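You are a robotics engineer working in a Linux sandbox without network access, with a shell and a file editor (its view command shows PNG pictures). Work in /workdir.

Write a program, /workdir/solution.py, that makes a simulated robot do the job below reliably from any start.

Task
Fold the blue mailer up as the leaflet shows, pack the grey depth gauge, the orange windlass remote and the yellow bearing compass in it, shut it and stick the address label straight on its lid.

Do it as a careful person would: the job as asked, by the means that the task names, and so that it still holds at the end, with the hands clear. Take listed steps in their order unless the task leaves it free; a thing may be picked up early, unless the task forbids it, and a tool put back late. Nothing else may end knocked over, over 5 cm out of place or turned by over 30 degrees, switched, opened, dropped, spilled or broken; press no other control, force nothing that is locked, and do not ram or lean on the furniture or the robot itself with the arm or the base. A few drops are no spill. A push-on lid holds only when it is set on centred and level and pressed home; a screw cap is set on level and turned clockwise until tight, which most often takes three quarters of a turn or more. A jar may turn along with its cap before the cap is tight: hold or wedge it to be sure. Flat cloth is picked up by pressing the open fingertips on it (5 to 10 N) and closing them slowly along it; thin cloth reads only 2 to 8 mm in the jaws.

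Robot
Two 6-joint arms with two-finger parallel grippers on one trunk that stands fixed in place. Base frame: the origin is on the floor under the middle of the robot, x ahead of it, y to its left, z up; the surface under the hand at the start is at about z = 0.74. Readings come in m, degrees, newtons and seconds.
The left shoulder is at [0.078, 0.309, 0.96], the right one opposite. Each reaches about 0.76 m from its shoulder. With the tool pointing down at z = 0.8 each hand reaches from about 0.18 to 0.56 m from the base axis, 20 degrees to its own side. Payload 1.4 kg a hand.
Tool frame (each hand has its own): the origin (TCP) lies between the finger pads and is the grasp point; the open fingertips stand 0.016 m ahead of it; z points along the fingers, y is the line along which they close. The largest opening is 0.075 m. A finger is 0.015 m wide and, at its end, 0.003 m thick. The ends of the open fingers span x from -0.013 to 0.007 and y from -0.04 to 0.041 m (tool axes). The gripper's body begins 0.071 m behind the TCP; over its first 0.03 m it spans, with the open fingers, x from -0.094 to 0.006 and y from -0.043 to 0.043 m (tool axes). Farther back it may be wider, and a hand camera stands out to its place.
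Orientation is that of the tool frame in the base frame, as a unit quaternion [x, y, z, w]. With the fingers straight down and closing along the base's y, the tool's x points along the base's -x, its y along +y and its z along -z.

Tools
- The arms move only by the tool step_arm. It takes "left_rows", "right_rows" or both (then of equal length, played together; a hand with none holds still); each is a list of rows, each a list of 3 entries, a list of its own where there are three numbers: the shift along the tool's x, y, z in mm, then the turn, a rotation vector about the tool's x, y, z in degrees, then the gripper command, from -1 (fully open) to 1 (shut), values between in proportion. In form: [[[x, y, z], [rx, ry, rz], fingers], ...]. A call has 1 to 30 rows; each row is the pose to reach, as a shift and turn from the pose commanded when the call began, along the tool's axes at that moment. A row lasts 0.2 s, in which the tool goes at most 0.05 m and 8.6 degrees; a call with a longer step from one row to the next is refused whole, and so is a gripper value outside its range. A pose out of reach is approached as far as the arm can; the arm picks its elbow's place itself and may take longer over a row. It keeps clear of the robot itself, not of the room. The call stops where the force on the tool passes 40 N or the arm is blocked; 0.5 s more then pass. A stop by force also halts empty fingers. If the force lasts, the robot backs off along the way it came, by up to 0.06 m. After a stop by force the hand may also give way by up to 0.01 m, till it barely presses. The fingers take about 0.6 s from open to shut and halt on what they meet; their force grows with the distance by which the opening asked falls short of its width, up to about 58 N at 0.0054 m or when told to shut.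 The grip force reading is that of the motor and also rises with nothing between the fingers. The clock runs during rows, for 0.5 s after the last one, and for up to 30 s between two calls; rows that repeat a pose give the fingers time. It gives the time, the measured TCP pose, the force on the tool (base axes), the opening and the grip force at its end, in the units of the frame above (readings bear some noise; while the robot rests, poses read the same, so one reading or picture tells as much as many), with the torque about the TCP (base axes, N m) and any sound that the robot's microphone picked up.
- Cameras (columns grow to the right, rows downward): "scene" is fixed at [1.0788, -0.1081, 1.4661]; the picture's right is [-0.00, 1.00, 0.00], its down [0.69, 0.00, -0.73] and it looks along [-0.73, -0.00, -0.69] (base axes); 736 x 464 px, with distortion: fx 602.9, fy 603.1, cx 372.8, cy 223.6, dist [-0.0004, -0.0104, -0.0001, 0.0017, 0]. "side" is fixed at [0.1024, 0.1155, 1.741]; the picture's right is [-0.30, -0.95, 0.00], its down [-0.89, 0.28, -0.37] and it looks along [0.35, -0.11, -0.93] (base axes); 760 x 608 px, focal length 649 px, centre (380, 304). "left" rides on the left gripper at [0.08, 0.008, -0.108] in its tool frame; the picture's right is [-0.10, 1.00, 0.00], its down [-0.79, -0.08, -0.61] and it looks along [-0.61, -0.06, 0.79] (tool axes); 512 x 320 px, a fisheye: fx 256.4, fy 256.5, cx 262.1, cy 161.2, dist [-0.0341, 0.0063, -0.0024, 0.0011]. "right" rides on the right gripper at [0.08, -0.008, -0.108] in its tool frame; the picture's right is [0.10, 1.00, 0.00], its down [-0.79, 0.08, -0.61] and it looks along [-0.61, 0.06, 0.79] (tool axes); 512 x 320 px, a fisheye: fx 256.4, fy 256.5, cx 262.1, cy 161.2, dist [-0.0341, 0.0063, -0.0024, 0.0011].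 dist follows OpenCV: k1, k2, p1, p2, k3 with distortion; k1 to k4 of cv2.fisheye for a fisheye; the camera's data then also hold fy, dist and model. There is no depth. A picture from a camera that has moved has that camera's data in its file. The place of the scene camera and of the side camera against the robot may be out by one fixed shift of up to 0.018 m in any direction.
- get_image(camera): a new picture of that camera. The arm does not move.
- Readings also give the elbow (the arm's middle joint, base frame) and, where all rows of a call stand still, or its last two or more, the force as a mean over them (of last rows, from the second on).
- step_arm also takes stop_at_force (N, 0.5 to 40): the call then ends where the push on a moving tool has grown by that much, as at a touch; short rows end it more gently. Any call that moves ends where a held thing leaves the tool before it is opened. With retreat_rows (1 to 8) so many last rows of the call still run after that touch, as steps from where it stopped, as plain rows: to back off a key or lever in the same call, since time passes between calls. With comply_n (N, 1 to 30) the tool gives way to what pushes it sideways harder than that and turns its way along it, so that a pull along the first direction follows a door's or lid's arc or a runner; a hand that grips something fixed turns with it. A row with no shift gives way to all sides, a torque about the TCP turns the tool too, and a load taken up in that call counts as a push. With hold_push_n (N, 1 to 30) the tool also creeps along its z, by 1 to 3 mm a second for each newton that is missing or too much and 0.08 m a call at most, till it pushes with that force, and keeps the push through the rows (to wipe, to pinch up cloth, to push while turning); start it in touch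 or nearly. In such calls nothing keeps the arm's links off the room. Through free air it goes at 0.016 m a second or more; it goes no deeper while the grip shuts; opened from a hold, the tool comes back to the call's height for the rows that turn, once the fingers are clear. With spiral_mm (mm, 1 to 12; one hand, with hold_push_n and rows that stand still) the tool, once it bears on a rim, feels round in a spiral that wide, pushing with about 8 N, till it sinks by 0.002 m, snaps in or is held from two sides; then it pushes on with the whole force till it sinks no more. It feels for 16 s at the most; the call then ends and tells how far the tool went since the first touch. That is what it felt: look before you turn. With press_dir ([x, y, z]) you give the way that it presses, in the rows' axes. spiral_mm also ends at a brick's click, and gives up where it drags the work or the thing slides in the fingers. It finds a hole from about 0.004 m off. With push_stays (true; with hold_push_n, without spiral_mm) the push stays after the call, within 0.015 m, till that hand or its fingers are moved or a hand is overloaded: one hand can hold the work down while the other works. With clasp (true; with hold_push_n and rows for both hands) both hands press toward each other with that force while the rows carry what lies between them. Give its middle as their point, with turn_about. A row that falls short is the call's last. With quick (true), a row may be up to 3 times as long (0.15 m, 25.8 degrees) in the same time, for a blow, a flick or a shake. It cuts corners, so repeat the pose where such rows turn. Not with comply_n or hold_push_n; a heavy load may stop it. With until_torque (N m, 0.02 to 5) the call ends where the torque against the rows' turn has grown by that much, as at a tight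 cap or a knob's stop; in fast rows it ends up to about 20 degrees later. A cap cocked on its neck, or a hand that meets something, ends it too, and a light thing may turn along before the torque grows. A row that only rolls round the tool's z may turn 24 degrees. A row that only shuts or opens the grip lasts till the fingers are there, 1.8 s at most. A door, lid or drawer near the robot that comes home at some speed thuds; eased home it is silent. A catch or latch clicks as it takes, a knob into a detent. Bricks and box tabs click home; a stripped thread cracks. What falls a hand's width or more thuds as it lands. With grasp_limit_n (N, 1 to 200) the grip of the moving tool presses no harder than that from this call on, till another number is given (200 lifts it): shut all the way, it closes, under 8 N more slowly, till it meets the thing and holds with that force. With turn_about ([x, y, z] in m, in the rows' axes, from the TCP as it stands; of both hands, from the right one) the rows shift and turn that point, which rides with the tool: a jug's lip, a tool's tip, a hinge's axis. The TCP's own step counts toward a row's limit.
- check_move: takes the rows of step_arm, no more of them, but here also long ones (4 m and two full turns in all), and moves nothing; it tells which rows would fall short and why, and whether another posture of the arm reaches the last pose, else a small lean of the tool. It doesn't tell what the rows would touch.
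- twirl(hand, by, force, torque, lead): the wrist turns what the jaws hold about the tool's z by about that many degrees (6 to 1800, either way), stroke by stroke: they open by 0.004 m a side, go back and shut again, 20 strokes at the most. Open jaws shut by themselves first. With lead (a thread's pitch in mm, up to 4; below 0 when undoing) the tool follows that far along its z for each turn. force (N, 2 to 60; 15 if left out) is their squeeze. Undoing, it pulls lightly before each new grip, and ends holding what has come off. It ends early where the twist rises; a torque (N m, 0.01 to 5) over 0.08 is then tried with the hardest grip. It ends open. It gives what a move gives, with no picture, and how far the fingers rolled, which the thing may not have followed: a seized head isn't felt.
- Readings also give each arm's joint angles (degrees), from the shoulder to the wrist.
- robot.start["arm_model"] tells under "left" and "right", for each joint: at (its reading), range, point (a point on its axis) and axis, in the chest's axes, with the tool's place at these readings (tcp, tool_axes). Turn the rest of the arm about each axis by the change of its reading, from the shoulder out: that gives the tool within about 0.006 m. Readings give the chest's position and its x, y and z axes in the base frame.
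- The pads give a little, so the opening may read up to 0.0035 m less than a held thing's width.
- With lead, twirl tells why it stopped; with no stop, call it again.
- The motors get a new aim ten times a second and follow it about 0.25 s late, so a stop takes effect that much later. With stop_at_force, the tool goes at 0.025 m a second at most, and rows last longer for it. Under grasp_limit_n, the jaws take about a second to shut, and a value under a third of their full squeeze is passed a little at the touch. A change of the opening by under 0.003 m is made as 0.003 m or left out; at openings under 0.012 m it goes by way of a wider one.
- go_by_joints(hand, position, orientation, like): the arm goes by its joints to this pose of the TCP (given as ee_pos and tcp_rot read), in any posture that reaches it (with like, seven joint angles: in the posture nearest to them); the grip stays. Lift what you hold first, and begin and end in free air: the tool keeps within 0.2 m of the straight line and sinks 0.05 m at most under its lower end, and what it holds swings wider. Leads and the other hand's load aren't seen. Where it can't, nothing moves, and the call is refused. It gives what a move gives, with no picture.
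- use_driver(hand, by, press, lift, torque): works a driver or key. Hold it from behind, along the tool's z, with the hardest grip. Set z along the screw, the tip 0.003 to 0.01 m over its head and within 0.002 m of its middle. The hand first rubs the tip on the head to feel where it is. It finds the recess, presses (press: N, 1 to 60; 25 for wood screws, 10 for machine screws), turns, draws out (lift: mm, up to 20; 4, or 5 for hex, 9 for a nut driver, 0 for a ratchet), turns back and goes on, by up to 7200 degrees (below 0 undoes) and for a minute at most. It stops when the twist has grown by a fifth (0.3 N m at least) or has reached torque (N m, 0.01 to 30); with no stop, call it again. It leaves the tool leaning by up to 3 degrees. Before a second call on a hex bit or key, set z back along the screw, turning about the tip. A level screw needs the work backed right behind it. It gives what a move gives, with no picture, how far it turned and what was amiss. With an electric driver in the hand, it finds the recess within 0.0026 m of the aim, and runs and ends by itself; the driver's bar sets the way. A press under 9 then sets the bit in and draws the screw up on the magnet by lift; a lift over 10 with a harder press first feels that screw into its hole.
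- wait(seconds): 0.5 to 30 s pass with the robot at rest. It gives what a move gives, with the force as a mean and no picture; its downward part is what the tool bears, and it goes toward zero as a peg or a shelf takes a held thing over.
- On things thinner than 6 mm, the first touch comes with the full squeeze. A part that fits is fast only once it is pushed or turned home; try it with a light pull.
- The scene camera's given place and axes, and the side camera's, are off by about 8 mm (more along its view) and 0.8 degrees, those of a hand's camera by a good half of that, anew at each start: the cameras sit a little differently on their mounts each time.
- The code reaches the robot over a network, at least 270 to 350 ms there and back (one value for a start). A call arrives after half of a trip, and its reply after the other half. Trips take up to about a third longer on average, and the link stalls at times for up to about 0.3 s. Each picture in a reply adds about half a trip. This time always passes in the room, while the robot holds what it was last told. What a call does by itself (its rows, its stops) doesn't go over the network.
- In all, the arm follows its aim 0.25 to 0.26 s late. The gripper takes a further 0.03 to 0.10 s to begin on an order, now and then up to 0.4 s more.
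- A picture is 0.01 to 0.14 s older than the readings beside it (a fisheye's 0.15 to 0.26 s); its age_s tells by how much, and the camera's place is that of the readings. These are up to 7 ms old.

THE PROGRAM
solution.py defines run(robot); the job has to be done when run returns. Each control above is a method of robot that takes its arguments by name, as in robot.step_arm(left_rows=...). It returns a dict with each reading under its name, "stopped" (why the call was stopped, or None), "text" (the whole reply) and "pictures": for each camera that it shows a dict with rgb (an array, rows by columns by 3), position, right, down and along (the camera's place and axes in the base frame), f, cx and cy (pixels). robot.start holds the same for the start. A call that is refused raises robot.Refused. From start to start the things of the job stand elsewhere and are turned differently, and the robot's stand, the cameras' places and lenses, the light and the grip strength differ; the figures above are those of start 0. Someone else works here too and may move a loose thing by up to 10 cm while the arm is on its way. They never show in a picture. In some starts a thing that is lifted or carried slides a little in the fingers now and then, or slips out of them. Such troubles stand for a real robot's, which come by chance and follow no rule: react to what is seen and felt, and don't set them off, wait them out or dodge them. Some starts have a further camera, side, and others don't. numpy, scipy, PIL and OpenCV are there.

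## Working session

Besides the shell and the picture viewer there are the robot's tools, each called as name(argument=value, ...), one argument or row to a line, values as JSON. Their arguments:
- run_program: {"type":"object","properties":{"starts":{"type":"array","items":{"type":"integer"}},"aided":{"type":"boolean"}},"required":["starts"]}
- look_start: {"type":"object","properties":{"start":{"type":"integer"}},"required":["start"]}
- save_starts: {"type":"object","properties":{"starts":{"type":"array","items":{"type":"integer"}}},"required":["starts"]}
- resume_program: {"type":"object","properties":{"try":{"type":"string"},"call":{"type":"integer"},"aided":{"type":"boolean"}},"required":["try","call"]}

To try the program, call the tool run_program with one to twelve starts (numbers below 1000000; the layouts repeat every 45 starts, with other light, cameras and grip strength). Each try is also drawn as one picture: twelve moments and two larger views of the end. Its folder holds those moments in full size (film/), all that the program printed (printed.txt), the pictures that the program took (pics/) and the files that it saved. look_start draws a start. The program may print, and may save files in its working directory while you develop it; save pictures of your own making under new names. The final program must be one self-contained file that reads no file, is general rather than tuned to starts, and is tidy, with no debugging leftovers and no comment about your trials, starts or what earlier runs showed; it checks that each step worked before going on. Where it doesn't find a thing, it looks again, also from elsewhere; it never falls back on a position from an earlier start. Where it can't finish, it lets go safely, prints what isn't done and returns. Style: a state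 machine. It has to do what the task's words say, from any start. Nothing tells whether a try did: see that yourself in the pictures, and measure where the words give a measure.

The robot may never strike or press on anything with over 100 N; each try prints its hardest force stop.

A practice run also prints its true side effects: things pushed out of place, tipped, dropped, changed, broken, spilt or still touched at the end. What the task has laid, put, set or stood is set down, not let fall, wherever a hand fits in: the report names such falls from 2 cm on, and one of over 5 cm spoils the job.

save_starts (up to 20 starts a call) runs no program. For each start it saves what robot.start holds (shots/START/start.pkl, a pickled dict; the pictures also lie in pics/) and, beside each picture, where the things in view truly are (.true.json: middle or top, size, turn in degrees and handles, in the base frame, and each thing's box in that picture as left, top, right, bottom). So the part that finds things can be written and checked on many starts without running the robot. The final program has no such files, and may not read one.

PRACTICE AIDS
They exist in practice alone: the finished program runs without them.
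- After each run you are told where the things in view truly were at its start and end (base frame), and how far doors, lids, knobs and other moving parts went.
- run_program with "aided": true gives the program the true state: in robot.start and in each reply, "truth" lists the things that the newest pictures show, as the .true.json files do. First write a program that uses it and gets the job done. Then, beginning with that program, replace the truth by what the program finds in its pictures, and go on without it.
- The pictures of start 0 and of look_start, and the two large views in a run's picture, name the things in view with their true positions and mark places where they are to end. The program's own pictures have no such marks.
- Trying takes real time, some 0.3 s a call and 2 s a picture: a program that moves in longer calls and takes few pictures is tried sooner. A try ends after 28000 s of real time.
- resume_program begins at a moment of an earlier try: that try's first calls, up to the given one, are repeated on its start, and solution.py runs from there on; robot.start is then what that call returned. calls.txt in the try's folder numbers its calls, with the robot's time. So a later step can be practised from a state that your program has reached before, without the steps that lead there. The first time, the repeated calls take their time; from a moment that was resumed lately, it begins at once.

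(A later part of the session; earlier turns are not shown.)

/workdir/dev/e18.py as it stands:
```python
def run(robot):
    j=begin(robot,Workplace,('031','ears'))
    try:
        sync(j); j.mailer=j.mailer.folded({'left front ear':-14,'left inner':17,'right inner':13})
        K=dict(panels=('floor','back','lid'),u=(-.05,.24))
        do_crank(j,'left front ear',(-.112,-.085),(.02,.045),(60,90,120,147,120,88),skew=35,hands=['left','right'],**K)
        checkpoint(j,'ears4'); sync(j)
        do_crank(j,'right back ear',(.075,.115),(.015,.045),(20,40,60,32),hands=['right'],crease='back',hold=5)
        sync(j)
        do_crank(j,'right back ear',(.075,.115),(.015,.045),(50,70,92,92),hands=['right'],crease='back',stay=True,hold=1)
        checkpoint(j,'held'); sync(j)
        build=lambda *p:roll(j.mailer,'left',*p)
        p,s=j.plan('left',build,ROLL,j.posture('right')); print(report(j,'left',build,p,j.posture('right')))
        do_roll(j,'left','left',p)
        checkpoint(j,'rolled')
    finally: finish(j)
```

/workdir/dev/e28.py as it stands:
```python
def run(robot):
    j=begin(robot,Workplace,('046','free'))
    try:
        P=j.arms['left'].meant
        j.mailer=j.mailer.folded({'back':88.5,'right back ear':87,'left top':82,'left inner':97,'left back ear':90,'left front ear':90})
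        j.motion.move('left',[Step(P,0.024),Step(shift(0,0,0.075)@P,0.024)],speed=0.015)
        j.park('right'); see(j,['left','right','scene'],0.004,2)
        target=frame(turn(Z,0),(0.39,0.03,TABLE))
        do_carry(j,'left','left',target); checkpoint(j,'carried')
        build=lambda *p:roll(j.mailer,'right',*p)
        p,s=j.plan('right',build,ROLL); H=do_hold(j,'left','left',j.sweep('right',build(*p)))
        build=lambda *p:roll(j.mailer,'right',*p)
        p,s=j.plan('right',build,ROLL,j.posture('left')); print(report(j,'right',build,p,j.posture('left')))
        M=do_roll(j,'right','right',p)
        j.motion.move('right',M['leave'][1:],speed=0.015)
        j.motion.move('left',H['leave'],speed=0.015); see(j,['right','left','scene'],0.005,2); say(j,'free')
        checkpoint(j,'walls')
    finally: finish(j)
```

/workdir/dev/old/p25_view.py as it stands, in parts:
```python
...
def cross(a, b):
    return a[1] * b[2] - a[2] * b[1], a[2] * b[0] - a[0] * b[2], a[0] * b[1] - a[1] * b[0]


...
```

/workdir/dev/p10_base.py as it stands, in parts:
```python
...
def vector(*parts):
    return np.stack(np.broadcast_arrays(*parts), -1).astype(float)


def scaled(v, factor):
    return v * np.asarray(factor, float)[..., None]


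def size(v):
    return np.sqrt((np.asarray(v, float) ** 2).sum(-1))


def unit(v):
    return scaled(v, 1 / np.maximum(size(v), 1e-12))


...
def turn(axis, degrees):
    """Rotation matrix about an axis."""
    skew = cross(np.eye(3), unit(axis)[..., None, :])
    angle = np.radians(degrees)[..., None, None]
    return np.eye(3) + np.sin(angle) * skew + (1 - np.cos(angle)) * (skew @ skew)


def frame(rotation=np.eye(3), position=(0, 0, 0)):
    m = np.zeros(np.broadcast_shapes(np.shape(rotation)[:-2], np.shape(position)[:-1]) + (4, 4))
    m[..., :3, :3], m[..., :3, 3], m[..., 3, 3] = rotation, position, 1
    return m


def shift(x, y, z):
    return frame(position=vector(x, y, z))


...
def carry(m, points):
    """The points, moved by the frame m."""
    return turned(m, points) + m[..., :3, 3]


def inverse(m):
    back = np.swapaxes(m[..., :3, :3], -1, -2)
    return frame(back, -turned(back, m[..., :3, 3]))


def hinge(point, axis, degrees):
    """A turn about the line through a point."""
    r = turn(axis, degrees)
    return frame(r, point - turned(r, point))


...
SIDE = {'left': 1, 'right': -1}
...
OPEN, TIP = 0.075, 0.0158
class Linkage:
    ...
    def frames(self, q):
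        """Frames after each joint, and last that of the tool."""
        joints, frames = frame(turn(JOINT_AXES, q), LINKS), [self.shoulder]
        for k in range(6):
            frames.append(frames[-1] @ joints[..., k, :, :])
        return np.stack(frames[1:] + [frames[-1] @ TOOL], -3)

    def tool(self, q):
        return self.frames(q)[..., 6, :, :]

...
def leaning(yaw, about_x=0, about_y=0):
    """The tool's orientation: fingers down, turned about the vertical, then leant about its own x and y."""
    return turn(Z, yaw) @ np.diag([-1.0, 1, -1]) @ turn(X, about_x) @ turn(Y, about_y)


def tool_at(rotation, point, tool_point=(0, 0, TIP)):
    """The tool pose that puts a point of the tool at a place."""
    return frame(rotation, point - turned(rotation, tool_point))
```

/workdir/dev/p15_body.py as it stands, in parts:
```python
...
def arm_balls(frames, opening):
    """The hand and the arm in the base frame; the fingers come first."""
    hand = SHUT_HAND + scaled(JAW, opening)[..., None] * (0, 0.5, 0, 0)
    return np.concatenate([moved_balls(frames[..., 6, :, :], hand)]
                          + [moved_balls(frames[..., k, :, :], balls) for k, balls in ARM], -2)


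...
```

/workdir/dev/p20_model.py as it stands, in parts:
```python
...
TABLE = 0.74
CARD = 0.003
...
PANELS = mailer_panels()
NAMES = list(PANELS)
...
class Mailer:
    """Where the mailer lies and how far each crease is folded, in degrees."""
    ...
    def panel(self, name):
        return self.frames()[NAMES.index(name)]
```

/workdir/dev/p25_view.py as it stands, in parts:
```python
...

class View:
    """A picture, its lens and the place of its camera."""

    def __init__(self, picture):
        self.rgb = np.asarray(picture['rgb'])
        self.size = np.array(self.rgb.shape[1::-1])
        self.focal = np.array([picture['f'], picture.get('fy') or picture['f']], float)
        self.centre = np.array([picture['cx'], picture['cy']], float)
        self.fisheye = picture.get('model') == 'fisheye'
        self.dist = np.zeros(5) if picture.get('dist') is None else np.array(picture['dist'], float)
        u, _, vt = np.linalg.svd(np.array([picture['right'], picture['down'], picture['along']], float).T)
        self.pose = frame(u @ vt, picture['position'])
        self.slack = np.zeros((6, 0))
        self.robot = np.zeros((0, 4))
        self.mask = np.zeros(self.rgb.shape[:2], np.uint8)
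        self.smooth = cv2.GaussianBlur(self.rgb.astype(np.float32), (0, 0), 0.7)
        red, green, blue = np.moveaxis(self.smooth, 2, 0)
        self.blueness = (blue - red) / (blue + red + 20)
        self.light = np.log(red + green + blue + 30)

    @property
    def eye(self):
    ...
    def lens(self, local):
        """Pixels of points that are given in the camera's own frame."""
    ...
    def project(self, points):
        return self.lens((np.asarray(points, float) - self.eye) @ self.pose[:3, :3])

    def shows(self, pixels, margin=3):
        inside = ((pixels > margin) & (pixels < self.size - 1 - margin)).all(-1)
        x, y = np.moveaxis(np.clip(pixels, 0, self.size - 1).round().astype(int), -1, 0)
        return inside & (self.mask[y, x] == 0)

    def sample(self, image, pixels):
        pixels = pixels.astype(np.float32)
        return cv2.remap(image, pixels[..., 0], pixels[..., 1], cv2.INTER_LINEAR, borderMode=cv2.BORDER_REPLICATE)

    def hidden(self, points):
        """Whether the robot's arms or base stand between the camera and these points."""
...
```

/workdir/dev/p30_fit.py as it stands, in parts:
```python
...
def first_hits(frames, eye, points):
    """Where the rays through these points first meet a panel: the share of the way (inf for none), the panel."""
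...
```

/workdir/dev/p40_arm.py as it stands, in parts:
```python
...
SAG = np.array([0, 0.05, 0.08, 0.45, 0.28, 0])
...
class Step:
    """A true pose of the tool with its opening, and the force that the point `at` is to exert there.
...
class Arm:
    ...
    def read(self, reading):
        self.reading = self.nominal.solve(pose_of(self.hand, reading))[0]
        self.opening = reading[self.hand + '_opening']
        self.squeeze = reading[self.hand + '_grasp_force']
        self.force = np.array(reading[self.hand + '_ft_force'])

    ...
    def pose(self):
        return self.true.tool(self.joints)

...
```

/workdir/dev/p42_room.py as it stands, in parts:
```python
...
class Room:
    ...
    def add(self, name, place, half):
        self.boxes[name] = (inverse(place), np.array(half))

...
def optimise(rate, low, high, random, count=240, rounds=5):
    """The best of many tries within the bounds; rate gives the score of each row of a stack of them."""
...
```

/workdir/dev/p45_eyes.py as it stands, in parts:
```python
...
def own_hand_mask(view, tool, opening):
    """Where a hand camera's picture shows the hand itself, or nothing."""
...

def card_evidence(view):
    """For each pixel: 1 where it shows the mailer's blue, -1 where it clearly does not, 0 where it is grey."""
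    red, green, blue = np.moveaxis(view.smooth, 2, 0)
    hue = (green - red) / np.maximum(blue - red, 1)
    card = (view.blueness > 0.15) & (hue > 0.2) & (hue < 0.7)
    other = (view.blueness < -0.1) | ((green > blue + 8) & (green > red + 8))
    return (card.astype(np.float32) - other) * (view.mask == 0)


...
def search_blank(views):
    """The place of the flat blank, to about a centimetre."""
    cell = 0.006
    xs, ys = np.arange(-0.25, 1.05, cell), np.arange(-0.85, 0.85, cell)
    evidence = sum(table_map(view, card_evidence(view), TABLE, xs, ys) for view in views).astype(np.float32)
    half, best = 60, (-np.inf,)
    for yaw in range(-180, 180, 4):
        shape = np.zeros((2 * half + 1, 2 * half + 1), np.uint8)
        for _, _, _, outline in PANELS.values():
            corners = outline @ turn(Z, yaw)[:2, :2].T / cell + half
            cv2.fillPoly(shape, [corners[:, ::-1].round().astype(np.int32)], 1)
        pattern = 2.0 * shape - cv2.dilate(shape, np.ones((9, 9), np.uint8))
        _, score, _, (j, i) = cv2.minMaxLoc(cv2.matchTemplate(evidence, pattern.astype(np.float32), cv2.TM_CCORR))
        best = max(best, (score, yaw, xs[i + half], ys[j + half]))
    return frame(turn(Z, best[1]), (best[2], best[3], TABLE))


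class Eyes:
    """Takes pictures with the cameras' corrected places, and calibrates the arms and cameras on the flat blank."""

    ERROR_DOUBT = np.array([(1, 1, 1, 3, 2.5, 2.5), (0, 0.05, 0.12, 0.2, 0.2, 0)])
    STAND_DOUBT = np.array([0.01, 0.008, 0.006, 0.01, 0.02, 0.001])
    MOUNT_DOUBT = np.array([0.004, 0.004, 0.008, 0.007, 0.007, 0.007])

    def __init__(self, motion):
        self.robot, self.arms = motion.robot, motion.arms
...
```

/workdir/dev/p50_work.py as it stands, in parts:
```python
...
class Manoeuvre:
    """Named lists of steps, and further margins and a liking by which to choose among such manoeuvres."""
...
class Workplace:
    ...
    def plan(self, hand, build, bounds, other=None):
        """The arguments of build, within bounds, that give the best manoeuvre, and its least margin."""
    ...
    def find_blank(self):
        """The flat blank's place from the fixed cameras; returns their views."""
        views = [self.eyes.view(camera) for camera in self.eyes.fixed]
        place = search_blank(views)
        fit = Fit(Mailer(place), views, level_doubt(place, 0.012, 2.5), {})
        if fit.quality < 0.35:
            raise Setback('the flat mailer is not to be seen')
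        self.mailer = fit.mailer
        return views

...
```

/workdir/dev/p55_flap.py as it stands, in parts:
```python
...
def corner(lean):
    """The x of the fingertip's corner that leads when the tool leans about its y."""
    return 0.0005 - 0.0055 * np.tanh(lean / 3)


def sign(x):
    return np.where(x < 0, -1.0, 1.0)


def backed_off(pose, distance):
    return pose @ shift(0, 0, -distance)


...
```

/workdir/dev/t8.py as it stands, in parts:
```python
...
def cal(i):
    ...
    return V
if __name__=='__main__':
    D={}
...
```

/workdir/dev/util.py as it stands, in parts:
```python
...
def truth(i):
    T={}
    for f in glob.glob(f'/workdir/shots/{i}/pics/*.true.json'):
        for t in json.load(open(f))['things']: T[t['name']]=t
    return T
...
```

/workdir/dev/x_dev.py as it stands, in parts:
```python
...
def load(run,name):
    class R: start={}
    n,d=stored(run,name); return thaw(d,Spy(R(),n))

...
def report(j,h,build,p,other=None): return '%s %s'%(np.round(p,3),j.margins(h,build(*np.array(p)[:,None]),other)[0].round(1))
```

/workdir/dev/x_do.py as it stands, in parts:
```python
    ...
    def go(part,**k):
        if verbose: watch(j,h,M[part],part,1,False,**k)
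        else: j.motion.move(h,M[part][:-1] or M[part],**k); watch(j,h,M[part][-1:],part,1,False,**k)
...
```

View /workdir/v/a.png

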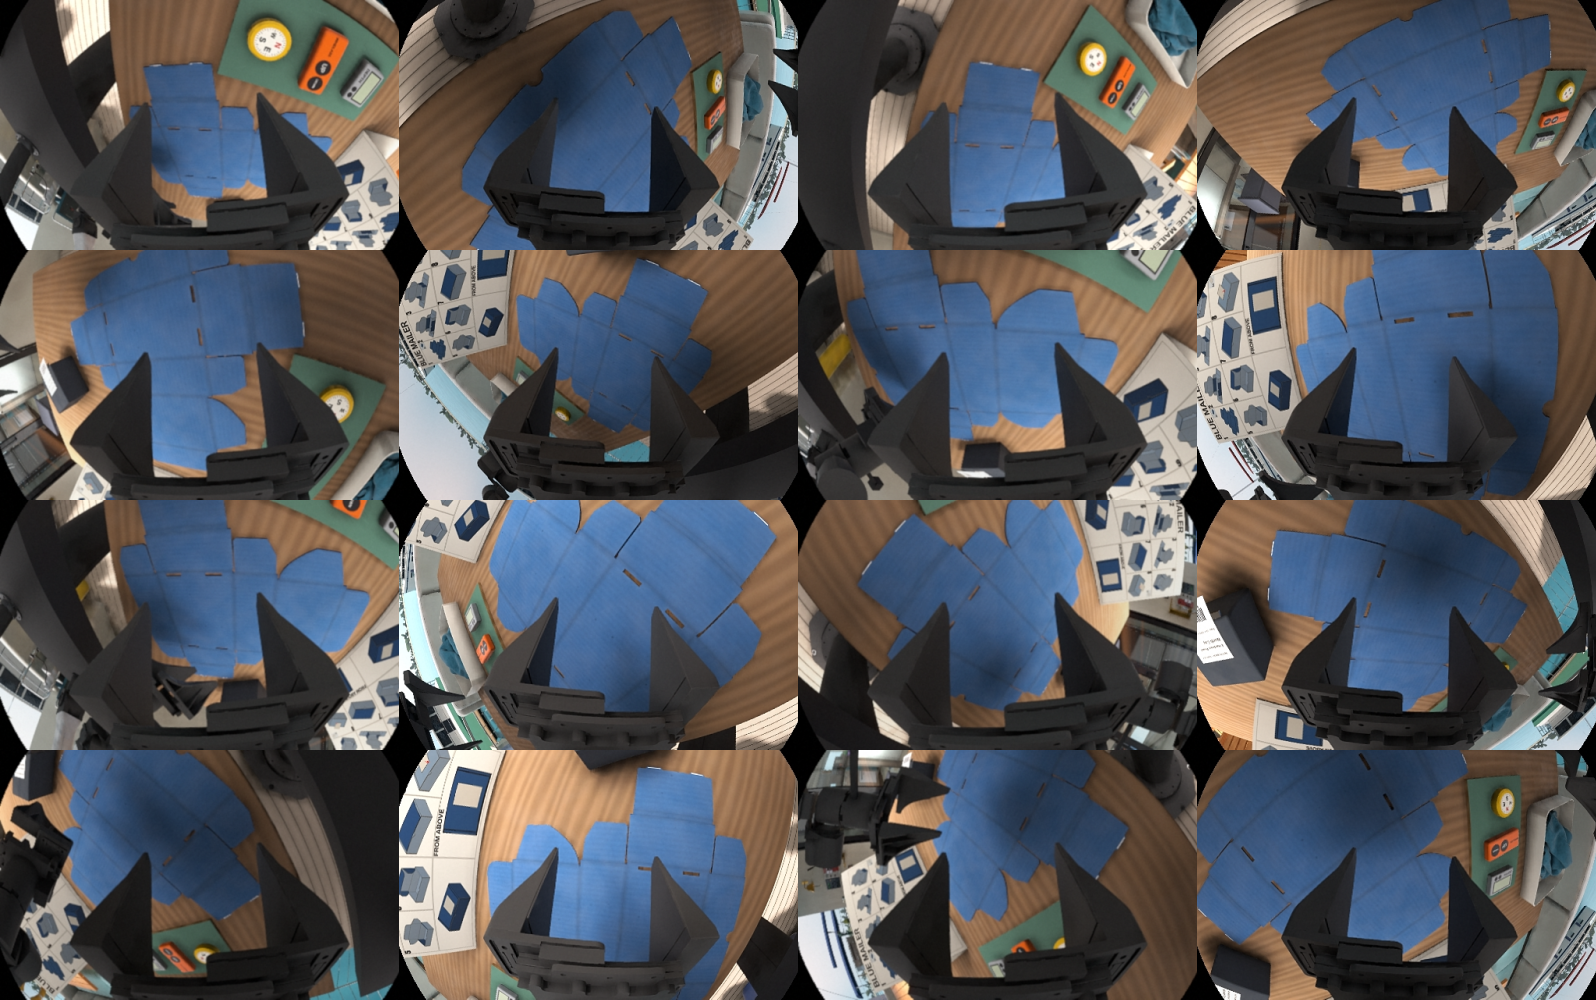

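```bash
cd /workdir/dev; python3 - <<'E'
s=open('p25_view.py').read()
s=s.replace('''class View:
''','''COLOURS = {'wood': (0.27, -0.3), 'green': (-0.31, -0.13), 'blue': (-0.4, 0.35), 'teal': (-0.7, 0.12),
           'orange': (0.66, -0.76), 'yellow': (0.17, -1.1), 'grey': (-0.03, -0.02)}
SHADES = list(COLOURS) + ['dark', 'white', 'unseen']


class View:
''')
s=s.replace('''        self.light = np.log(red + green + blue + 30)
''','''        self.light = np.log(red + green + blue + 30)
        self.shades = None
''')
s+='''
    def classify(self):
        """For each pixel the index of its shade; COLOURS holds the logarithms of red and of blue over green."""
        tint = np.log((self.smooth[..., ::2] + 8) / (self.smooth[..., 1:2] + 8))
        shades = np.argmin([size(tint - colour) for colour in COLOURS.values()], 0)
        grey, level = shades == SHADES.index('grey'), self.smooth.mean(2)
        shades[grey & (level < 125)], shades[grey & (level > 180)] = SHADES.index('dark'), SHADES.index('white')
        unseen, local = self.mask.copy(), (self.robot[:, :3] - self.eye) @ self.pose[:3, :3]
        for centre, radius in zip(local, self.robot[:, 3]):
            if centre[2] > radius:
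                cv2.circle(unseen, self.lens(centre).round().astype(int), int(self.focal[0] * radius / size(centre)), 1, -1)
        return np.where(unseen, SHADES.index('unseen'), shades)

    def evidence(self, own, other):
        """For each pixel: 1 where it has one of the own shades, -1 where it has one of the other ones, else 0."""
        if self.shades is None:
            self.shades = self.classify()
        return np.array([(shade in own) - (shade in other) for shade in SHADES], np.float32)[self.shades]

    def from_above(self, image, height, xs, ys):
        """The image as it lies on a level plane; 0 where the view does not show the plane."""
        grid = vector(xs[:, None], ys, height)
        pixels = self.project(grid)
        return self.sample(image, pixels) * (self.shows(pixels) & ((grid - self.eye) @ self.pose[:3, 2] > 0.02))
'''
open('p25_view.py','w').write(s)
s=open('p45_eyes.py').read()
s=s[:s.index('def card_evidence')]+s[s.index('class Eyes'):]
open('p45_eyes.py','w').write(s)
s=open('p50_work.py').read()
s=s.replace("place = search_blank(views)","place = search(views, BLANK, TABLE, 0.006, 4)[0]")
open('p50_work.py','w').write(s)
E
cat > p44_things.py <<'E'


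# ---------------------------------------------------------------- the things on the table

GROUND, GREYS = ('wood', 'green', 'blue'), ('grey', 'dark', 'white')
BOARD_TOP, FEEDER_TOP = TABLE + 0.009, TABLE + 0.075


def rounded(length, width, radius, middle=0.0):
    """The outline of a rectangle with round corners, its length along x."""
    return np.array([(middle + sx * (length / 2 - radius) + radius * math.cos(a), sy * (width / 2 - radius) + radius * math.sin(a))
                     for k, (sx, sy) in enumerate(((1, 1), (-1, 1), (-1, -1), (1, -1)))
                     for a in np.radians(90 * k + np.linspace(5, 85, 5))])


class Shape:
    """How a thing looks: outlines that have its own shades, within others (or a rim) that have the other shades."""

    def __init__(self, outlines, height, own, other=GROUND, around=None, turns=180):
        self.outlines, self.height, self.own, self.other, self.around, self.turns = outlines, height, own, other, around, turns
        self.half = abs(np.vstack(outlines)).max(0)

    def pattern(self, yaw, cell):
        half = int((size(np.vstack(self.around or self.outlines)).max() + 0.026) / cell)
        inner, outer = np.zeros((2, 2 * half + 1, 2 * half + 1), np.uint8)
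        for image, outlines in ((inner, self.outlines), (outer, self.around or ())):
            for outline in outlines:
                corners = (outline @ turn(Z, yaw)[:2, :2].T / cell + half)[:, ::-1]
                cv2.fillPoly(image, [(8 * corners).round().astype(np.int32)], 1, shift=3)
        if not self.around:
            outer = cv2.dilate(inner, np.ones((9, 9), np.uint8))
        return (2.0 * inner - (outer | inner)).astype(np.float32)

    def rim(self, count=48):
        """Evenly spaced points of the first outline, and its normals there."""
        loop = np.vstack([self.outlines[0], self.outlines[0][:1]])
        way = np.r_[0, np.cumsum(size(np.diff(loop, axis=0)))]
        points, ahead = (vector(*(np.interp(np.arange(count) * way[-1] / count + on, way, c) for c in loop.T), 0)
                         for on in (0, 1e-4))
        return points, unit(cross(ahead - points, Z))


FEEDER = (0.039, 0.118, 0.12)
BLANK = Shape([panel[3] for panel in PANELS.values()], 0, ['blue'], ['wood', 'green', 'teal', 'orange', 'yellow'], turns=360)
BOARD = Shape([rounded(0.28, 0.16, 0.002)], 0, ['green'], ['wood', 'blue'])
LABEL = Shape([rounded(0.09, 0.07, 0.001)], 0, ['white'], ['dark'], [rounded(*FEEDER[1:], 0.002, FEEDER[0])], 360)
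ITEMS = {'grey depth gauge': Shape([rounded(0.075, 0.052, 0.006)], 0.018, GREYS),
         'orange windlass remote': Shape([rounded(0.1, 0.042, 0.006)], 0.018, ['orange']),
         'yellow bearing compass': Shape([rounded(0.056, 0.056, 0.028)], 0.019, ['yellow'], turns=1)}


def search(views, shape, level, cell=0.004, step=10, region=(-0.15, 1.0, -0.85, 0.8)):
    """The place where the views best show a shape that stands at a level, and how well."""
    xs, ys = np.arange(*region[:2], cell), np.arange(*region[2:], cell)
    maps = np.array([view.from_above(view.evidence(shape.own, shape.other), level + shape.height / 2, xs, ys)
                     for view in views])
    evidence, best = (maps.sum(0) / np.maximum(abs(maps).sum(0), 1)).astype(np.float32), (-np.inf,)
    for yaw in range(0, shape.turns, step):
        pattern = shape.pattern(yaw, cell)
        half = len(pattern) // 2
        _, score, _, (j, i) = cv2.minMaxLoc(cv2.matchTemplate(np.pad(evidence, half), pattern, cv2.TM_CCORR))
        best = max(best, (score / abs(pattern).sum(), yaw, xs[i], ys[j]))
    return frame(turn(Z, best[1]), (best[2], best[3], level)), best[0]


def outline_match(views, shape, places, other=None, card=None):
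    """How well the views show the shape's silhouette at each of the places, up to 1; card is what may hide it."""
    points, normals = shape.rim()
    places, middle = places[:, None], np.median(places, 0)
    total, count = 0, 0
    for view in views:
        eye = carry(inverse(frame(middle[:3, :3], middle[:3, 3])), view.eye)
        edge = points + scaled(Z, shape.height * (((eye - points) * normals).sum(1) < 0))
        seen = view.shows(view.project(carry(middle, edge))) & ~view.hidden(carry(middle, edge))
        if card is not None:
            seen &= first_hits(card, view.eye, carry(middle, edge + 0.004 * normals + 0.004 * Z))[0] > 0.995
        if seen.any():
            image = view.evidence(shape.own, other or shape.other)
            for out in (0.001, 0.0025, 0.004):
                inner, outer = (view.sample(image, view.project(carry(places, (edge + way * normals)[seen])))
                                for way in (-out, out))
                total, count = total + (inner - outer).sum(1), count + 2 * seen.sum()
    return total / max(count, 100) + np.zeros(len(places))


def refine(views, shape, place, doubt, random, **options):
    """The best place within doubt (m along x, m along y, degrees) of the given one, and its match."""
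    def places(tries):
        return place @ frame(turn(Z, tries[..., 2] * (shape.turns > 1)), tries * (1, 1, 0))

    best, match = optimise(lambda tries: outline_match(views, shape, places(tries), **options),
                           -np.array(doubt), doubt, random, 150, 7)
    return places(best), match
E
cat > t9.py <<'E'
from t8 import *
import sys
rnd=np.random.default_rng(0); t0=time.time()
def err(P,t,off=0,mod=180): return '%3.0f %3.0f %3.0f'%(*((P[:2,3]-t['centre'][:2])*1000),(np.degrees(np.arctan2(P[1,0],P[0,0]))-t['yaw']-off+mod/2)%mod-mod/2)
for i in range(int(sys.argv[1]),int(sys.argv[2])):
    T=truth(i); V=cal(i)[:1]; s=''
    P,q=search(V,BLANK,TABLE,0.006,4); s+='blank %.2f %s'%(q,err(P,T['blue mailer'],90,360))
    P,q=search(V,BOARD,BOARD_TOP); P,m=refine(V,BOARD,P,(.01,.01,8),rnd); s+=' |B %.2f %.2f %s'%(q,m,err(P,T['orange windlass remote'],90))
    for n,sh in ITEMS.items():
        P,q=search(V,sh,BOARD_TOP); P,m=refine(V,sh,P,(.008,.008,12),rnd); s+=' |%s %.2f %.2f %s'%(n[0],q,m,err(P,T[n]))
    P,q=search(V,LABEL,FEEDER_TOP); P,m=refine(V,LABEL,P,(.008,.008,10),rnd,other=('dark','wood')); s+=' |L %.2f %.2f %s'%(q,m,err(P,T['address label'],90,360))
    print('%2d'%i,s)
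print(time.time()-t0)
E
python3 t9.py 0 22
```

```text
 0 blank 0.89   0   1  -2 |B 0.60 0.73   6  -1  -4 |g 0.85 0.93   0  -0  -0 |o 0.70 0.47   4  -3  -0 |y 0.66 0.53  -2   0 -82 |L 0.82 0.84   0  -0  -1
 1 blank 0.81   0  -5   1 |B 0.62 0.78   5   0  -4 |g 0.90 0.83  -1   0   0 |o 0.73 0.47   3  -4   0 |y 0.69 0.70   0   0 -88 |L 0.71 0.15 181 -208  10
 2 blank 0.82  -3  -1   0 |B 0.69 0.63   7  -0  -4 |g 0.94 0.85   1  -0  -0 |o 0.73 0.46   4  -2  -1 |y 0.68 0.60   1  -1 -90 |L 0.87 0.61  -1  -1  -1
 3 blank 0.91   0  -1   1 |B 0.59 0.76   2   1  -4 |g 0.91 0.90  -4   2  -0 |o 0.78 0.52  -0   1   1 |y 0.62 0.64  -4   0 -85 |L 0.84 0.80   2  -0  -0
 4 blank 0.66   1   1   0 |B 0.58 0.61   4  -0  -4 |g 0.81 0.69  -0   1   1 |o 0.47 0.26  -5 -10   1 |y 0.71 0.43   1   5 -88 |L 0.83 0.83   1  -1   0
 5 blank 0.82   3   3   1 |B 0.35 0.51   3  -2  -4 |g 0.71 0.45  -1  -6   0 |o 0.41 0.14   7 -22 -22 |y 0.45 0.05  87 -44 -84 |L 0.85 0.79   1  -2   0
 6 blank 0.87   1  -2   1 |B 0.62 0.74   5  -1  -4 |g 0.83 0.80  -1   1   0 |o 0.71 0.45  -4   4   0 |y 0.66 0.51  -3   3 -79 |L 0.86 0.89  -0  -1   0
 7 blank 0.91  -2   2  -1 |B 0.37 0.62   1   0  -4 |g 0.69 0.41  -4  -1   3 |o 0.42 0.20  91 -18  -7 |y 0.44 0.06  78 -50 -79 |L 0.81 0.86   3   0   0
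 8 blank 0.87   1  -4   2 |B 0.56 0.67   6  -1  -4 |g 0.82 0.84   0   0  -1 |o 0.51 0.47  -3   3   1 |y 0.68 0.49  -1   2 -84 |L 0.67 0.88  -1  -3   0
 9 blank 0.76  -1  -1   2 |B 0.10 0.00 160 -811 -23 |g 0.59 0.49 145 -497   8 |o 0.37 0.15 221 -168 -17 |y 0.36 0.15 322 -146 -85 |L 0.84 0.85  -2  -2   0
10 blank 0.86  -1   0  -2 |B 0.55 0.63   5   1  -4 |g 0.82 0.84  -0  -0  -0 |o 0.77 0.56  -1  -4  -1 |y 0.69 0.56  -1  -3 -90 |L 0.85 0.63  -1  -3  -1
11 blank 0.92  -2  -1  -1 |B 0.58 0.77   5   1  -4 |g 0.85 0.94   0   1   0 |o 0.77 0.50   3  -2   1 |y 0.67 0.58  -2   1  86 |L 0.83 0.90   1   0   0
12 blank 0.86   4   2  -1 |B 0.32 0.49   5   1  -5 |g 0.79 0.61  -3   1   0 |o 0.42 0.14  88 -11 -14 |y 0.44 0.18 172 -11 -89 |L 0.83 0.90   1   0   1
13 blank 0.87   1   0  -2 |B 0.55 0.77   4   1  -4 |g 0.87 0.93  -1   0  -0 |o 0.74 0.49   3  -3   1 |y 0.65 0.93  -0   1 -89 |L 0.70 0.48  -0  -1 180
14 blank 0.90  -4   5  -2 |B 0.58 0.76   7  -1  -4 |g 0.86 0.93   2   0  -0 |o 0.74 0.54   6  -3  -0 |y 0.67 0.52  -2   1 -86 |L 0.87 0.82  -1  -1   0
15 blank 0.86  -2  -4   1 |B 0.66 0.83  -5   1  -3 |g 0.83 0.83  -1   2   3 |o 0.77 0.48  -4   4   1 |y 0.67 0.74  -1   2 -89 |L 0.83 0.86   2   1   0
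16 blank 0.84  -3   5  -1 |B 0.56 0.70   5  -2  -4 |g 0.85 0.87  -0   0  -0 |o 0.44 0.17  93 -17  -9 |y 0.69 0.49  -1   2 -87 |L 0.87 0.79  -0  -0  -1
17 blank 0.83   2  -2   2 |B 0.61 0.82   6  -2  -4 |g 0.89 0.90   1  -3  -1 |o 0.82 0.48  -1   1  -1 |y 0.70 0.79   3  -1 -86 |L 0.71 0.78  -1  -3  -0
18 blank 0.85  -1  -1   1 |B 0.65 0.79   6   0  -4 |g 0.91 0.93   2  -1  -0 |o 0.73 0.50   4   3   0 |y 0.66 0.75   0  -0  88 |L 0.88 0.57  -2  -2   0
19 blank 0.45   4  -1   1 |B 0.65 0.84   3  -0  -4 |g 0.89 0.90  -2   1  -0 |o 0.76 0.47   1  -4   0 |y 0.70 0.69  -1  -1 -79 |L 0.43 0.12 548 -190 -127
20 blank 0.79   1   6  -1 |B 0.23 0.59   5  -3  -5 |g 0.67 0.68   1  -2  -0 |o 0.39 0.18  97  -1  -8 |y 0.41 0.15 176 -24 -88 |L 0.84 0.88  -2  -2  -1
21 blank 0.88   1  -3   1 |B 0.64 0.80   4  -0  -4 |g 0.88 0.90  -1   1   0 |o 0.73 0.48  -4   4   0 |y 0.68 0.54  -2   2 -81 |L 0.82 0.92   2   0   0
13.78476333618164
```

```bash
cd /workdir/dev; python3 - <<'E'
s=open('p44_things.py').read()
s=s.replace("        return (2.0 * inner - (outer | inner)).astype(np.float32)","        outer &= 1 - inner\n        return (0.5 * inner / inner.sum() - 0.5 * outer / outer.sum()).astype(np.float32)")
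s=s.replace("(score / abs(pattern).sum(), yaw","(score, yaw")
open('p44_things.py','w').write(s)
E
sed -i "s/(.008,.008,12),rnd)/(.008,.008,12),rnd,other=['green'])/" t9.py; python3 t9.py 0 45 | cut -c1-150 | awk 'NR%3==1 || /^(13|19|24|29|36|39)/'
cat > t10.py <<'E'
from lib import *
j=load('018','survey'); L=pickle.load(open(glob.glob('/workdir/runs/018*/log.pkl')[0],'rb'))
V=[]
for l in L[2:20]:
    v=View(l['pic']); cam=v.camera=l['cam']
    for h,a in j.arms.items(): a.reading=l['state']['arms'][h]['reading']; a.seen=np.zeros(6); a.opening=.075
    v.robot=np.vstack([arm_balls(a.true.frames(a.joints),a.opening)+(0,0,0,.008) for h,a in j.arms.items() if h!=cam])
    if cam in SIDE:
        a=j.arms[cam]; v.pose=a.pose@inverse(a.nominal.tool(a.reading))@v.pose@a.mount; v.mask=own_hand_mask(v,a.pose,a.opening)
    else: v.pose=j.eyes.fixed[cam]
    V.append(v)
T=truth(14); rnd=np.random.default_rng(0)
def err(P,t,off=0,mod=180): return '%3.0f %3.0f %3.0f'%(*((P[:2,3]-t['centre'][:2])*1000),(np.degrees(np.arctan2(P[1,0],P[0,0]))-t['yaw']-off+mod/2)%mod-mod/2)
for W in(V,V[:-2],V[-2:-1],V[:1],V[4:5]):
    t0=time.time();s=''
    P,q=search(W,BOARD,BOARD_TOP); P,m=refine(W,BOARD,P,(.01,.01,8),rnd); s+=' |B %.2f %.2f %s'%(q,m,err(P,T['orange windlass remote'],90))
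    for n,sh in ITEMS.items():
        P,q=search(W,sh,BOARD_TOP); P,m=refine(W,sh,P,(.008,.008,12),rnd,other=['green']); s+=' |%s %.2f %.2f %s'%(n[0],q,m,err(P,T[n]))
    P,q=search(W,LABEL,FEEDER_TOP); P,m=refine(W,LABEL,P,(.008,.008,10),rnd,other=('dark','wood')); s+=' |L %.2f %.2f %s'%(q,m,err(P,T['address label'],90,360))
    print(len(W),s,round(time.time()-t0,1))
print(j.mailer.place[:2,3]-T['blue mailer']['centre'][:2])
E
python3 t10.py
```

```text
 0 blank 0.87  -6  -5   2 |B 0.71 0.73   6  -1  -4 |g 0.86 0.93   0  -0  -0 |o 0.70 0.55   1   0   0 |y 0.58 0.59  -0  -1 -82 |L 0.80 0.84   0  -0  -1
 3 blank 0.91   0  -1   1 |B 0.68 0.76   2   1  -4 |g 0.92 0.90  -4   2  -0 |o 0.77 0.57  -3   1   1 |y 0.54 0.73  -3  -0 -85 |L 0.84 0.80   2  -0  -0
 6 blank 0.81   1  -2   1 |B 0.73 0.74   5  -1  -4 |g 0.85 0.80  -1   1   0 |o 0.69 0.49  -1   2  -1 |y 0.59 0.58  -2   2 -79 |L 0.85 0.89  -0  -1   0
 9 blank 0.70  -1  -1   2 |B 0.24 0.10  -6 -178  28 |g 0.63 0.24 145 -497   8 |o 0.29 0.00 239 -122 -27 |y 0.27 0.00 -14 -289 -85 |L 0.83 0.85  -2  -2
12 blank 0.79   4   2  -1 |B 0.37 0.49   5   1  -5 |g 0.81 0.61  -3   1   0 |o 0.34 0.14  91 -10  -6 |y 0.34 0.18 172 -11 -89 |L 0.81 0.90   1   0   1
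13 blank 0.83   1   0  -2 |B 0.63 0.77   4   1  -4 |g 0.88 0.93  -1   0  -0 |o 0.72 0.50  -1   3   0 |y 0.56 0.85   0   0 -89 |L 0.73 0.48  -0  -1 180
15 blank 0.82  -2  -4   1 |B 0.77 0.83  -5   1  -3 |g 0.84 0.83  -1   2   3 |o 0.76 0.54   0   1   2 |y 0.59 0.82  -0   2 -89 |L 0.82 0.86   2   1   0
18 blank 0.82  -1  -1   1 |B 0.76 0.79   6   0  -4 |g 0.92 0.93   2  -1  -0 |o 0.70 0.55   1  -1   1 |y 0.56 0.79   1  -0  88 |L 0.88 0.57  -2  -2   0
19 blank 0.45   4  -1   1 |B 0.75 0.84   3  -0  -4 |g 0.90 0.90  -2   1  -0 |o 0.73 0.56  -3   1   1 |y 0.60 0.81  -2   1 -79 |L 0.40 0.09 -562 484   
21 blank 0.84   1  -3   1 |B 0.74 0.80   4  -0  -4 |g 0.89 0.90  -1   1   0 |o 0.71 0.52  -2   2   1 |y 0.61 0.69  -1   1 -81 |L 0.79 0.92   2   0   0
24 blank 0.80   5  -5   1 |B 0.48 0.81   2   1  -3 |g 0.88 0.95  -3   1   1 |o 0.51 0.49  -4   0  -1 |y 0.33 0.20 171  10 -89 |L 0.61 0.21 -439   8  8
27 blank 0.71  -1   6  -2 |B 0.32 0.52   3  -2  -4 |g 0.81 0.70  -1   3   1 |o 0.34 0.16  92 -16  -8 |y 0.34 0.20 171 -17 -87 |L 0.83 0.90   2  -0   0
29 blank 0.74   3   1  -1 |B 0.24 0.12  78 -637 -12 |g 0.59 0.24 138 -501   6 |o 0.28 0.00 223 -170 -20 |y 0.26 0.00 303 -151 -86 |L 0.82 0.81  -0  -1
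30 blank 0.81  -3   1  -2 |B 0.41 0.65   1   3  -4 |g 0.80 0.84  -3   3   1 |o 0.32 0.17 329 353  87 |y 0.31 0.22 171 -16 -88 |L 0.58 0.06 -630 632  1
33 blank 0.80   4   0   1 |B 0.55 0.56   4  -1  -5 |g 0.75 0.77   1  -2   1 |o 0.34 0.15  95  -9 -11 |y 0.45 0.55   1   1  89 |L 0.81 0.90  -1  -2  -0
36 blank 0.86   0   2  -0 |B 0.45 0.45   4   1  -5 |g 0.80 0.76  -1   4   0 |o 0.36 0.16  91 -18  -8 |y 0.34 0.17 170 -32 -83 |L 0.82 0.89  -0  -0  -0
39 blank 0.69   0  -3   1 |B 0.68 0.79   3   2  -3 |g 0.90 0.92  -3   3   2 |o 0.76 0.52  -3   4   1 |y 0.56 0.70  -4   2 -85 |L 0.81 0.88   3   1  -0
42 blank 0.82   1   3  -2 |B 0.70 0.67   5  -1  -3 |g 0.83 0.63  -1   6   0 |o 0.35 0.19  85 -15  -7 |y 0.63 0.50  -1   3 -88 |L 0.72 0.25 -413 -86  6
27.570274591445923
18  |B 0.66 0.58  -7  -1  -4 |g 0.66 0.48 -12   0  -1 |o 0.58 0.35 -13  -1   1 |y 0.61 0.54 -13  -0 -86 |L 0.93 0.64 -13  -1   0 2.5
16  |B 0.65 0.55  -8  -1  -4 |g 0.64 0.43 -10   0  -2 |o 0.54 0.32 -12  -1   1 |y 0.59 0.54 -12   0 -86 |L 0.86 0.49 -13  -0  -0 1.7
1  |B 0.69 0.76  -7  -1  -4 |g 0.88 0.93 -12   0   0 |o 0.73 0.51 -12  -1   4 |y 0.58 0.61 -14  -1 -86 |L 0.87 0.81 -13  -1  -0 0.3
1  |B 0.55 0.70  -9   1  -4 |g 0.78 0.73 -15   1   1 |o 0.83 0.58 -13   1   0 |y 0.62 0.84 -14   1 -86 |L 0.60 0.53 -329 624 177 0.3
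1  |B 0.29 0.40 -73 -57  86 |g 0.55 0.22 -124 145 -83 |o 0.28 0.00 -23 -537 -59 |y 0.36 0.73 -15   0 -86 |L 0.83 0.41 -12   2  -1 0.3
[-0.012 -0.001]
```

```bash
cd /workdir/dev; python3 - <<'E'
s=open('p44_things.py').read()
s=s.replace("""    def pattern(self, yaw, cell):
""","""    def patterns(self, yaw, cell):
""")
s=s.replace("return (0.5 * inner / inner.sum() - 0.5 * outer / outer.sum()).astype(np.float32)","return np.float32(inner / inner.sum()), np.float32(-(outer / outer.sum()))")
s=s.replace("""        pattern = shape.pattern(yaw, cell)
        half = len(pattern) // 2
        _, score, _, (j, i) = cv2.minMaxLoc(cv2.matchTemplate(np.pad(evidence, half), pattern, cv2.TM_CCORR))
        best = max(best, (score, yaw, xs[i], ys[j]))
""","""        inner, outer = (np.maximum(cv2.matchTemplate(np.pad(evidence, len(pattern) // 2), pattern, cv2.TM_CCORR), 0)
                        for pattern in shape.patterns(yaw, cell))
        _, score, _, (j, i) = cv2.minMaxLoc(inner * outer)
        best = max(best, (math.sqrt(score), yaw, xs[i], ys[j]))
""")
open('p44_things.py','w').write(s)
E
cat > p57_pack.py <<'E'


# ---------------------------------------------------------------- ways to handle the items

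SLOTS = dict(zip(ITEMS, ((0.012, 0.051), (0.006, -0.002), (0.008, -0.056))))


def item_balls(shape):
    """An item as balls in its own frame."""
    (length, width), radius = shape.half - 0.011, 0.012
    return np.array([(x, y, shape.height / 2, radius) for x in np.linspace(-length, length, 4) for y in (-width, 0, width)])


def item_grip(shape, along, lean, flip):
    """The tool's pose in the frame of an item that it holds across its width."""
    return tool_at(leaning(90 - 90 * sign(flip), 0, lean), vector(along, 0, 0.0055), vector(corner(lean), 0, TIP))


def take(mailer, shape, place, grip, askew, tilt):
    """Takes an item up; the jaws may come down askew, and then turn it as they shut."""
    width, middle = 2 * shape.half[1], np.array([0, 0, shape.height / 2])
    slant = np.radians(askew) * (shape.turns > 1)
    chord = width / np.cos(slant) + 0.014 * abs(np.tan(slant))
    opening = np.minimum(chord + 0.016, OPEN)
    pose = place @ frame(turn(Z, askew)) @ hinge(middle, X, tilt) @ grip
    return Manoeuvre(
        margins=[(OPEN - chord) / 0.008], liking=-(slant / 0.6) ** 2 - (tilt / 15) ** 2,
        hover=[Step(backed_off(pose, 0.04), opening, card=mailer)], enter=[Step(pose, opening, card=mailer)],
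        shut=[Step(pose, width, told=0)] * 2,
        lift=[Step(shift(0, 0, 0.01) @ pose, width, told=0), Step(backed_off(shift(0, 0, 0.015) @ pose, 0.03), width, card=mailer, told=0)])


def lay(mailer, shape, place, grip, cant, drop=0.09):
    """Lowers an item to its place, canted about its length, and lets it go."""
    width = 2 * shape.half[1]
    pose = place @ hinge(vector(0, -sign(cant) * shape.half[1], 0), X, cant) @ grip
    free = shift(*(mailer.place[:3, 0] * -0.005)) @ pose
    return Manoeuvre(
        liking=-(cant / 20) ** 2, hover=[Step(shift(0, 0, drop) @ free, width, card=mailer, told=0)],
        lower=[Step(shift(0, 0, up) @ free, width, card=mailer, told=0) for up in (0.05, 0.025)]
        + [Step(shift(0, 0, 0.006) @ pose, width, told=0), Step(pose, width, -2 * Z, told=0)],
        leave=[Step(pose, width + 0.005, card=mailer)] * 2
        + [Step(shift(0, 0, up) @ free, width + 0.005, card=mailer) for up in (0.035, 0.08)])


def joined(**manoeuvres):
    return Manoeuvre([margin for m in manoeuvres.values() for margin in m.margins], sum(m.liking for m in manoeuvres.values()),
                     **{name + ' ' + part: steps for name, m in manoeuvres.items() for part, steps in m.parts.items()})
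E
cat > t11.py <<'E'
from lib import *
exec(open('x_do.py').read())
import sys
FOLDED={n:90. for n in NAMES[1:] if 'wing' not in n and n not in('lid','tuck')}|{'front':88,'back':88.5,'left top':80,'right top':80,'left inner':100,'right inner':100}
def world(i):
    j=load('018','survey'); T=truth(i); j.room.boxes={}
    for a in j.arms.values(): a.true=a.nominal; a.errors=np.array([np.zeros(6),SAG]); a.seen=np.zeros(6)
    j.places={n:frame(turn(Z,T[n]['yaw']),(*T[n]['centre'][:2],BOARD_TOP)) for n in ITEMS}
    r=T['orange windlass remote']; B=j.board=frame(turn(Z,(r['yaw']+180)%180-90-4),(r['centre'][0],r['centre'][1],TABLE))
    j.room.add('board',B,(.14,.08,.009)); j.room.add('basket',B@shift(.1,.25,0),(.2,.15,.1)); j.room.add('leaflet',B@shift(.35,-.36,0),(.17,.28,.3))
    for n,p in j.places.items(): j.room.add(n,p,(*ITEMS[n].half,ITEMS[n].height))
    t=T['address label']; j.label=frame(turn(Z,t['yaw']+90),(*t['centre'][:2],FEEDER_TOP))
    j.room.add('feeder',j.label@shift(.039,0,-.075),(.06,.06,.075)); j.room.add('label',j.label,(.045,.035,.001))
    j.mailer=Mailer(frame(turn(Z,T['blue mailer']['yaw']+90),(*T['blue mailer']['centre'][:2],TABLE)))
    return j
if __name__=='__main__':
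  for i in map(int,sys.argv[1:]):
    j=world(i); j.mailer=Mailer(frame(np.eye(3),(0.36,min(0,j.board[1,3]-.22),TABLE)),FOLDED)
    for n,sh in ITEMS.items():
        del j.room.boxes[n]; slot=j.mailer.place@shift(*SLOTS[n],CARD); rnd=sh.turns==1
        def build(along,lean,flip,askew,tilt,cant,spin):
            g=item_grip(sh,along,lean,flip); return joined(take=take(j.mailer,sh,j.places[n],g,askew,tilt),lay=lay(j.mailer,sh,slot@frame(turn(Z,spin*rnd+(not rnd)*(90+90*sign(spin)))),g,cant))
        a=sh.half[0]*0.4*(not rnd)
        t0=time.time(); p,s=j.plan('left',build,[(-a,a),(-45,45),(-1,1),(-180,180) if rnd else(-32,32),(-8,8),(-12,12),(-180,180)])
        print(i,n[0],'r=%.2f'%np.hypot(j.places[n][0,3]-.06,j.places[n][1,3]-.3),report(j,'left',build,p),round(time.time()-t0,1))
E
python3 t11.py 0 2 14 12 4 36 15 31 44
```

```text
0 g r=0.53 [  0.003 -31.458  -0.56  -16.72    1.444  -9.788  86.395] [0.7 2.  2.  0.6 1.9 0.6 2.1] 1.4
0 o r=0.44 [  0.009 -25.44   -1.     -4.556   0.05   -2.921  69.306] [0.9 2.  2.  0.9 2.  0.9 4. ] 1.3
0 y r=0.36 [  0.    -42.597   0.365  94.224   0.062  -8.86  -21.207] [2.3 2.  2.  0.9 1.9 0.9 2.4] 1.3
2 g r=0.49 [  0.011 -35.203  -0.327  -7.69    1.044 -10.4   148.595] [1.  1.7 2.  0.7 1.9 0.6 2.6] 1.4
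2 o r=0.40 [  0.002 -24.912  -0.616  -3.717  -4.592  -0.281 125.383] [0.3 2.  2.  0.3 2.  0.2 4. ] 1.4
2 y r=0.32 [   0.     -43.383   -0.322 -123.846   -0.639    7.875  155.183] [1.3 1.7 2.  0.8 2.  0.7 2.4] 1.4
14 g r=0.57 [ -0.007 -45.     -0.539 -19.491   0.996 -11.843   8.087] [0.7 2.  2.  0.7 1.8 0.7 1.9] 1.3
14 o r=0.48 [  0.01  -28.746  -0.386  -2.164   0.062  -1.005   5.603] [1.6 2.  2.  0.9 2.  1.4 4.1] 1.3
14 y r=0.39 [   0.     -40.622   -0.417 -111.016   -0.263   10.77   164.505] [3.5 2.  2.  0.8 1.9 0.9 2.4] 1.4
12 g r=0.59 [ -0.    -45.     -0.843 -26.597   5.281  -5.619  12.283] [-0.  -3.  -3.  -3.  -3.  -3.   1.2] 1.0
12 o r=0.50 [  0.02  -19.33   -0.938 -11.667   0.331  -0.367 180.   ] [0.9 2.  2.  0.8 2.  0.9 3.7] 1.3
12 y r=0.42 [   0.     -41.904   -0.479 -102.636   -0.113    9.27   160.17 ] [3.5 2.  2.  0.9 1.9 0.9 2.4] 1.4
4 g r=0.63 [ -0.001 -44.624  -0.468 -32.      8.    -12.     49.426] [-0.1 -3.  -3.  -3.  -3.  -3.   0.6] 1.0
4 o r=0.54 [  0.002 -37.402  -0.207 -26.838   0.113   2.048  88.109] [0.9 1.8 2.  0.9 2.  1.3 2.6] 1.3
4 y r=0.45 [  0.    -43.844  -0.28  -75.508  -0.067   9.285 161.009] [4.6 2.  2.  0.9 1.9 0.9 2.4] 1.5
36 g r=0.65 [  0.007  21.883  -0.062  32.      8.     12.    -98.467] [-1.3 -3.  -3.  -3.  -3.  -3.   0.6] 1.0
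36 o r=0.56 [ -0.02  -44.27   -0.724 -27.865   4.289  -1.407 176.643] [0.2 2.  2.  0.2 2.  1.3 2.5] 1.1
36 y r=0.48 [  0.    -43.776  -0.409 -77.203  -0.269   9.709 159.072] [5.5 2.  2.  0.8 1.9 0.9 2.4] 1.4
15 g r=0.36 [ -0.004 -38.261  -0.844  20.843   0.145 -12.     50.938] [4.9 2.  2.  0.8 1.9 0.8 1.8] 1.7
15 o r=0.45 [  0.006 -33.819   0.947 -11.664   0.02   -1.375 -35.709] [1.  2.  2.  0.9 2.  0.9 3.7] 1.3
15 y r=0.54 [  0.    -42.822  -0.371  83.97    0.552   7.547 156.629] [6.2 2.  2.  0.8 2.  0.8 2.4] 1.4
31 g r=0.44 [  0.013 -34.208  -0.761  19.237  -0.382 -11.726  77.16 ] [3.8 1.6 2.  0.8 1.9 0.8 1.9] 1.6
31 o r=0.52 [ -0.019 -15.764   0.547 -15.728  -3.898  -1.873 -73.023] [0.4 2.  2.  0.3 2.  0.3 3.4] 1.2
31 y r=0.60 [   0.     -28.402    0.412 -109.423    0.696    5.865  -80.763] [0.6 2.  2.  0.8 2.  0.4 2.4] 1.2
44 g r=0.62 [  0.006 -45.     -0.801 -25.224   5.091  -5.961  38.353] [-0.  -3.  -3.  -3.  -3.  -3.   1.4] 1.1
44 o r=0.53 [  0.003 -35.67   -0.525 -16.215   0.031   0.088 180.   ] [0.9 1.9 2.  0.9 2.  1.4 3.4] 1.3
44 y r=0.45 [  0.    -44.213  -0.272 -86.438  -0.091   9.29  162.164] [4.1 2.  2.  0.9 1.9 0.9 2.4] 1.5
```

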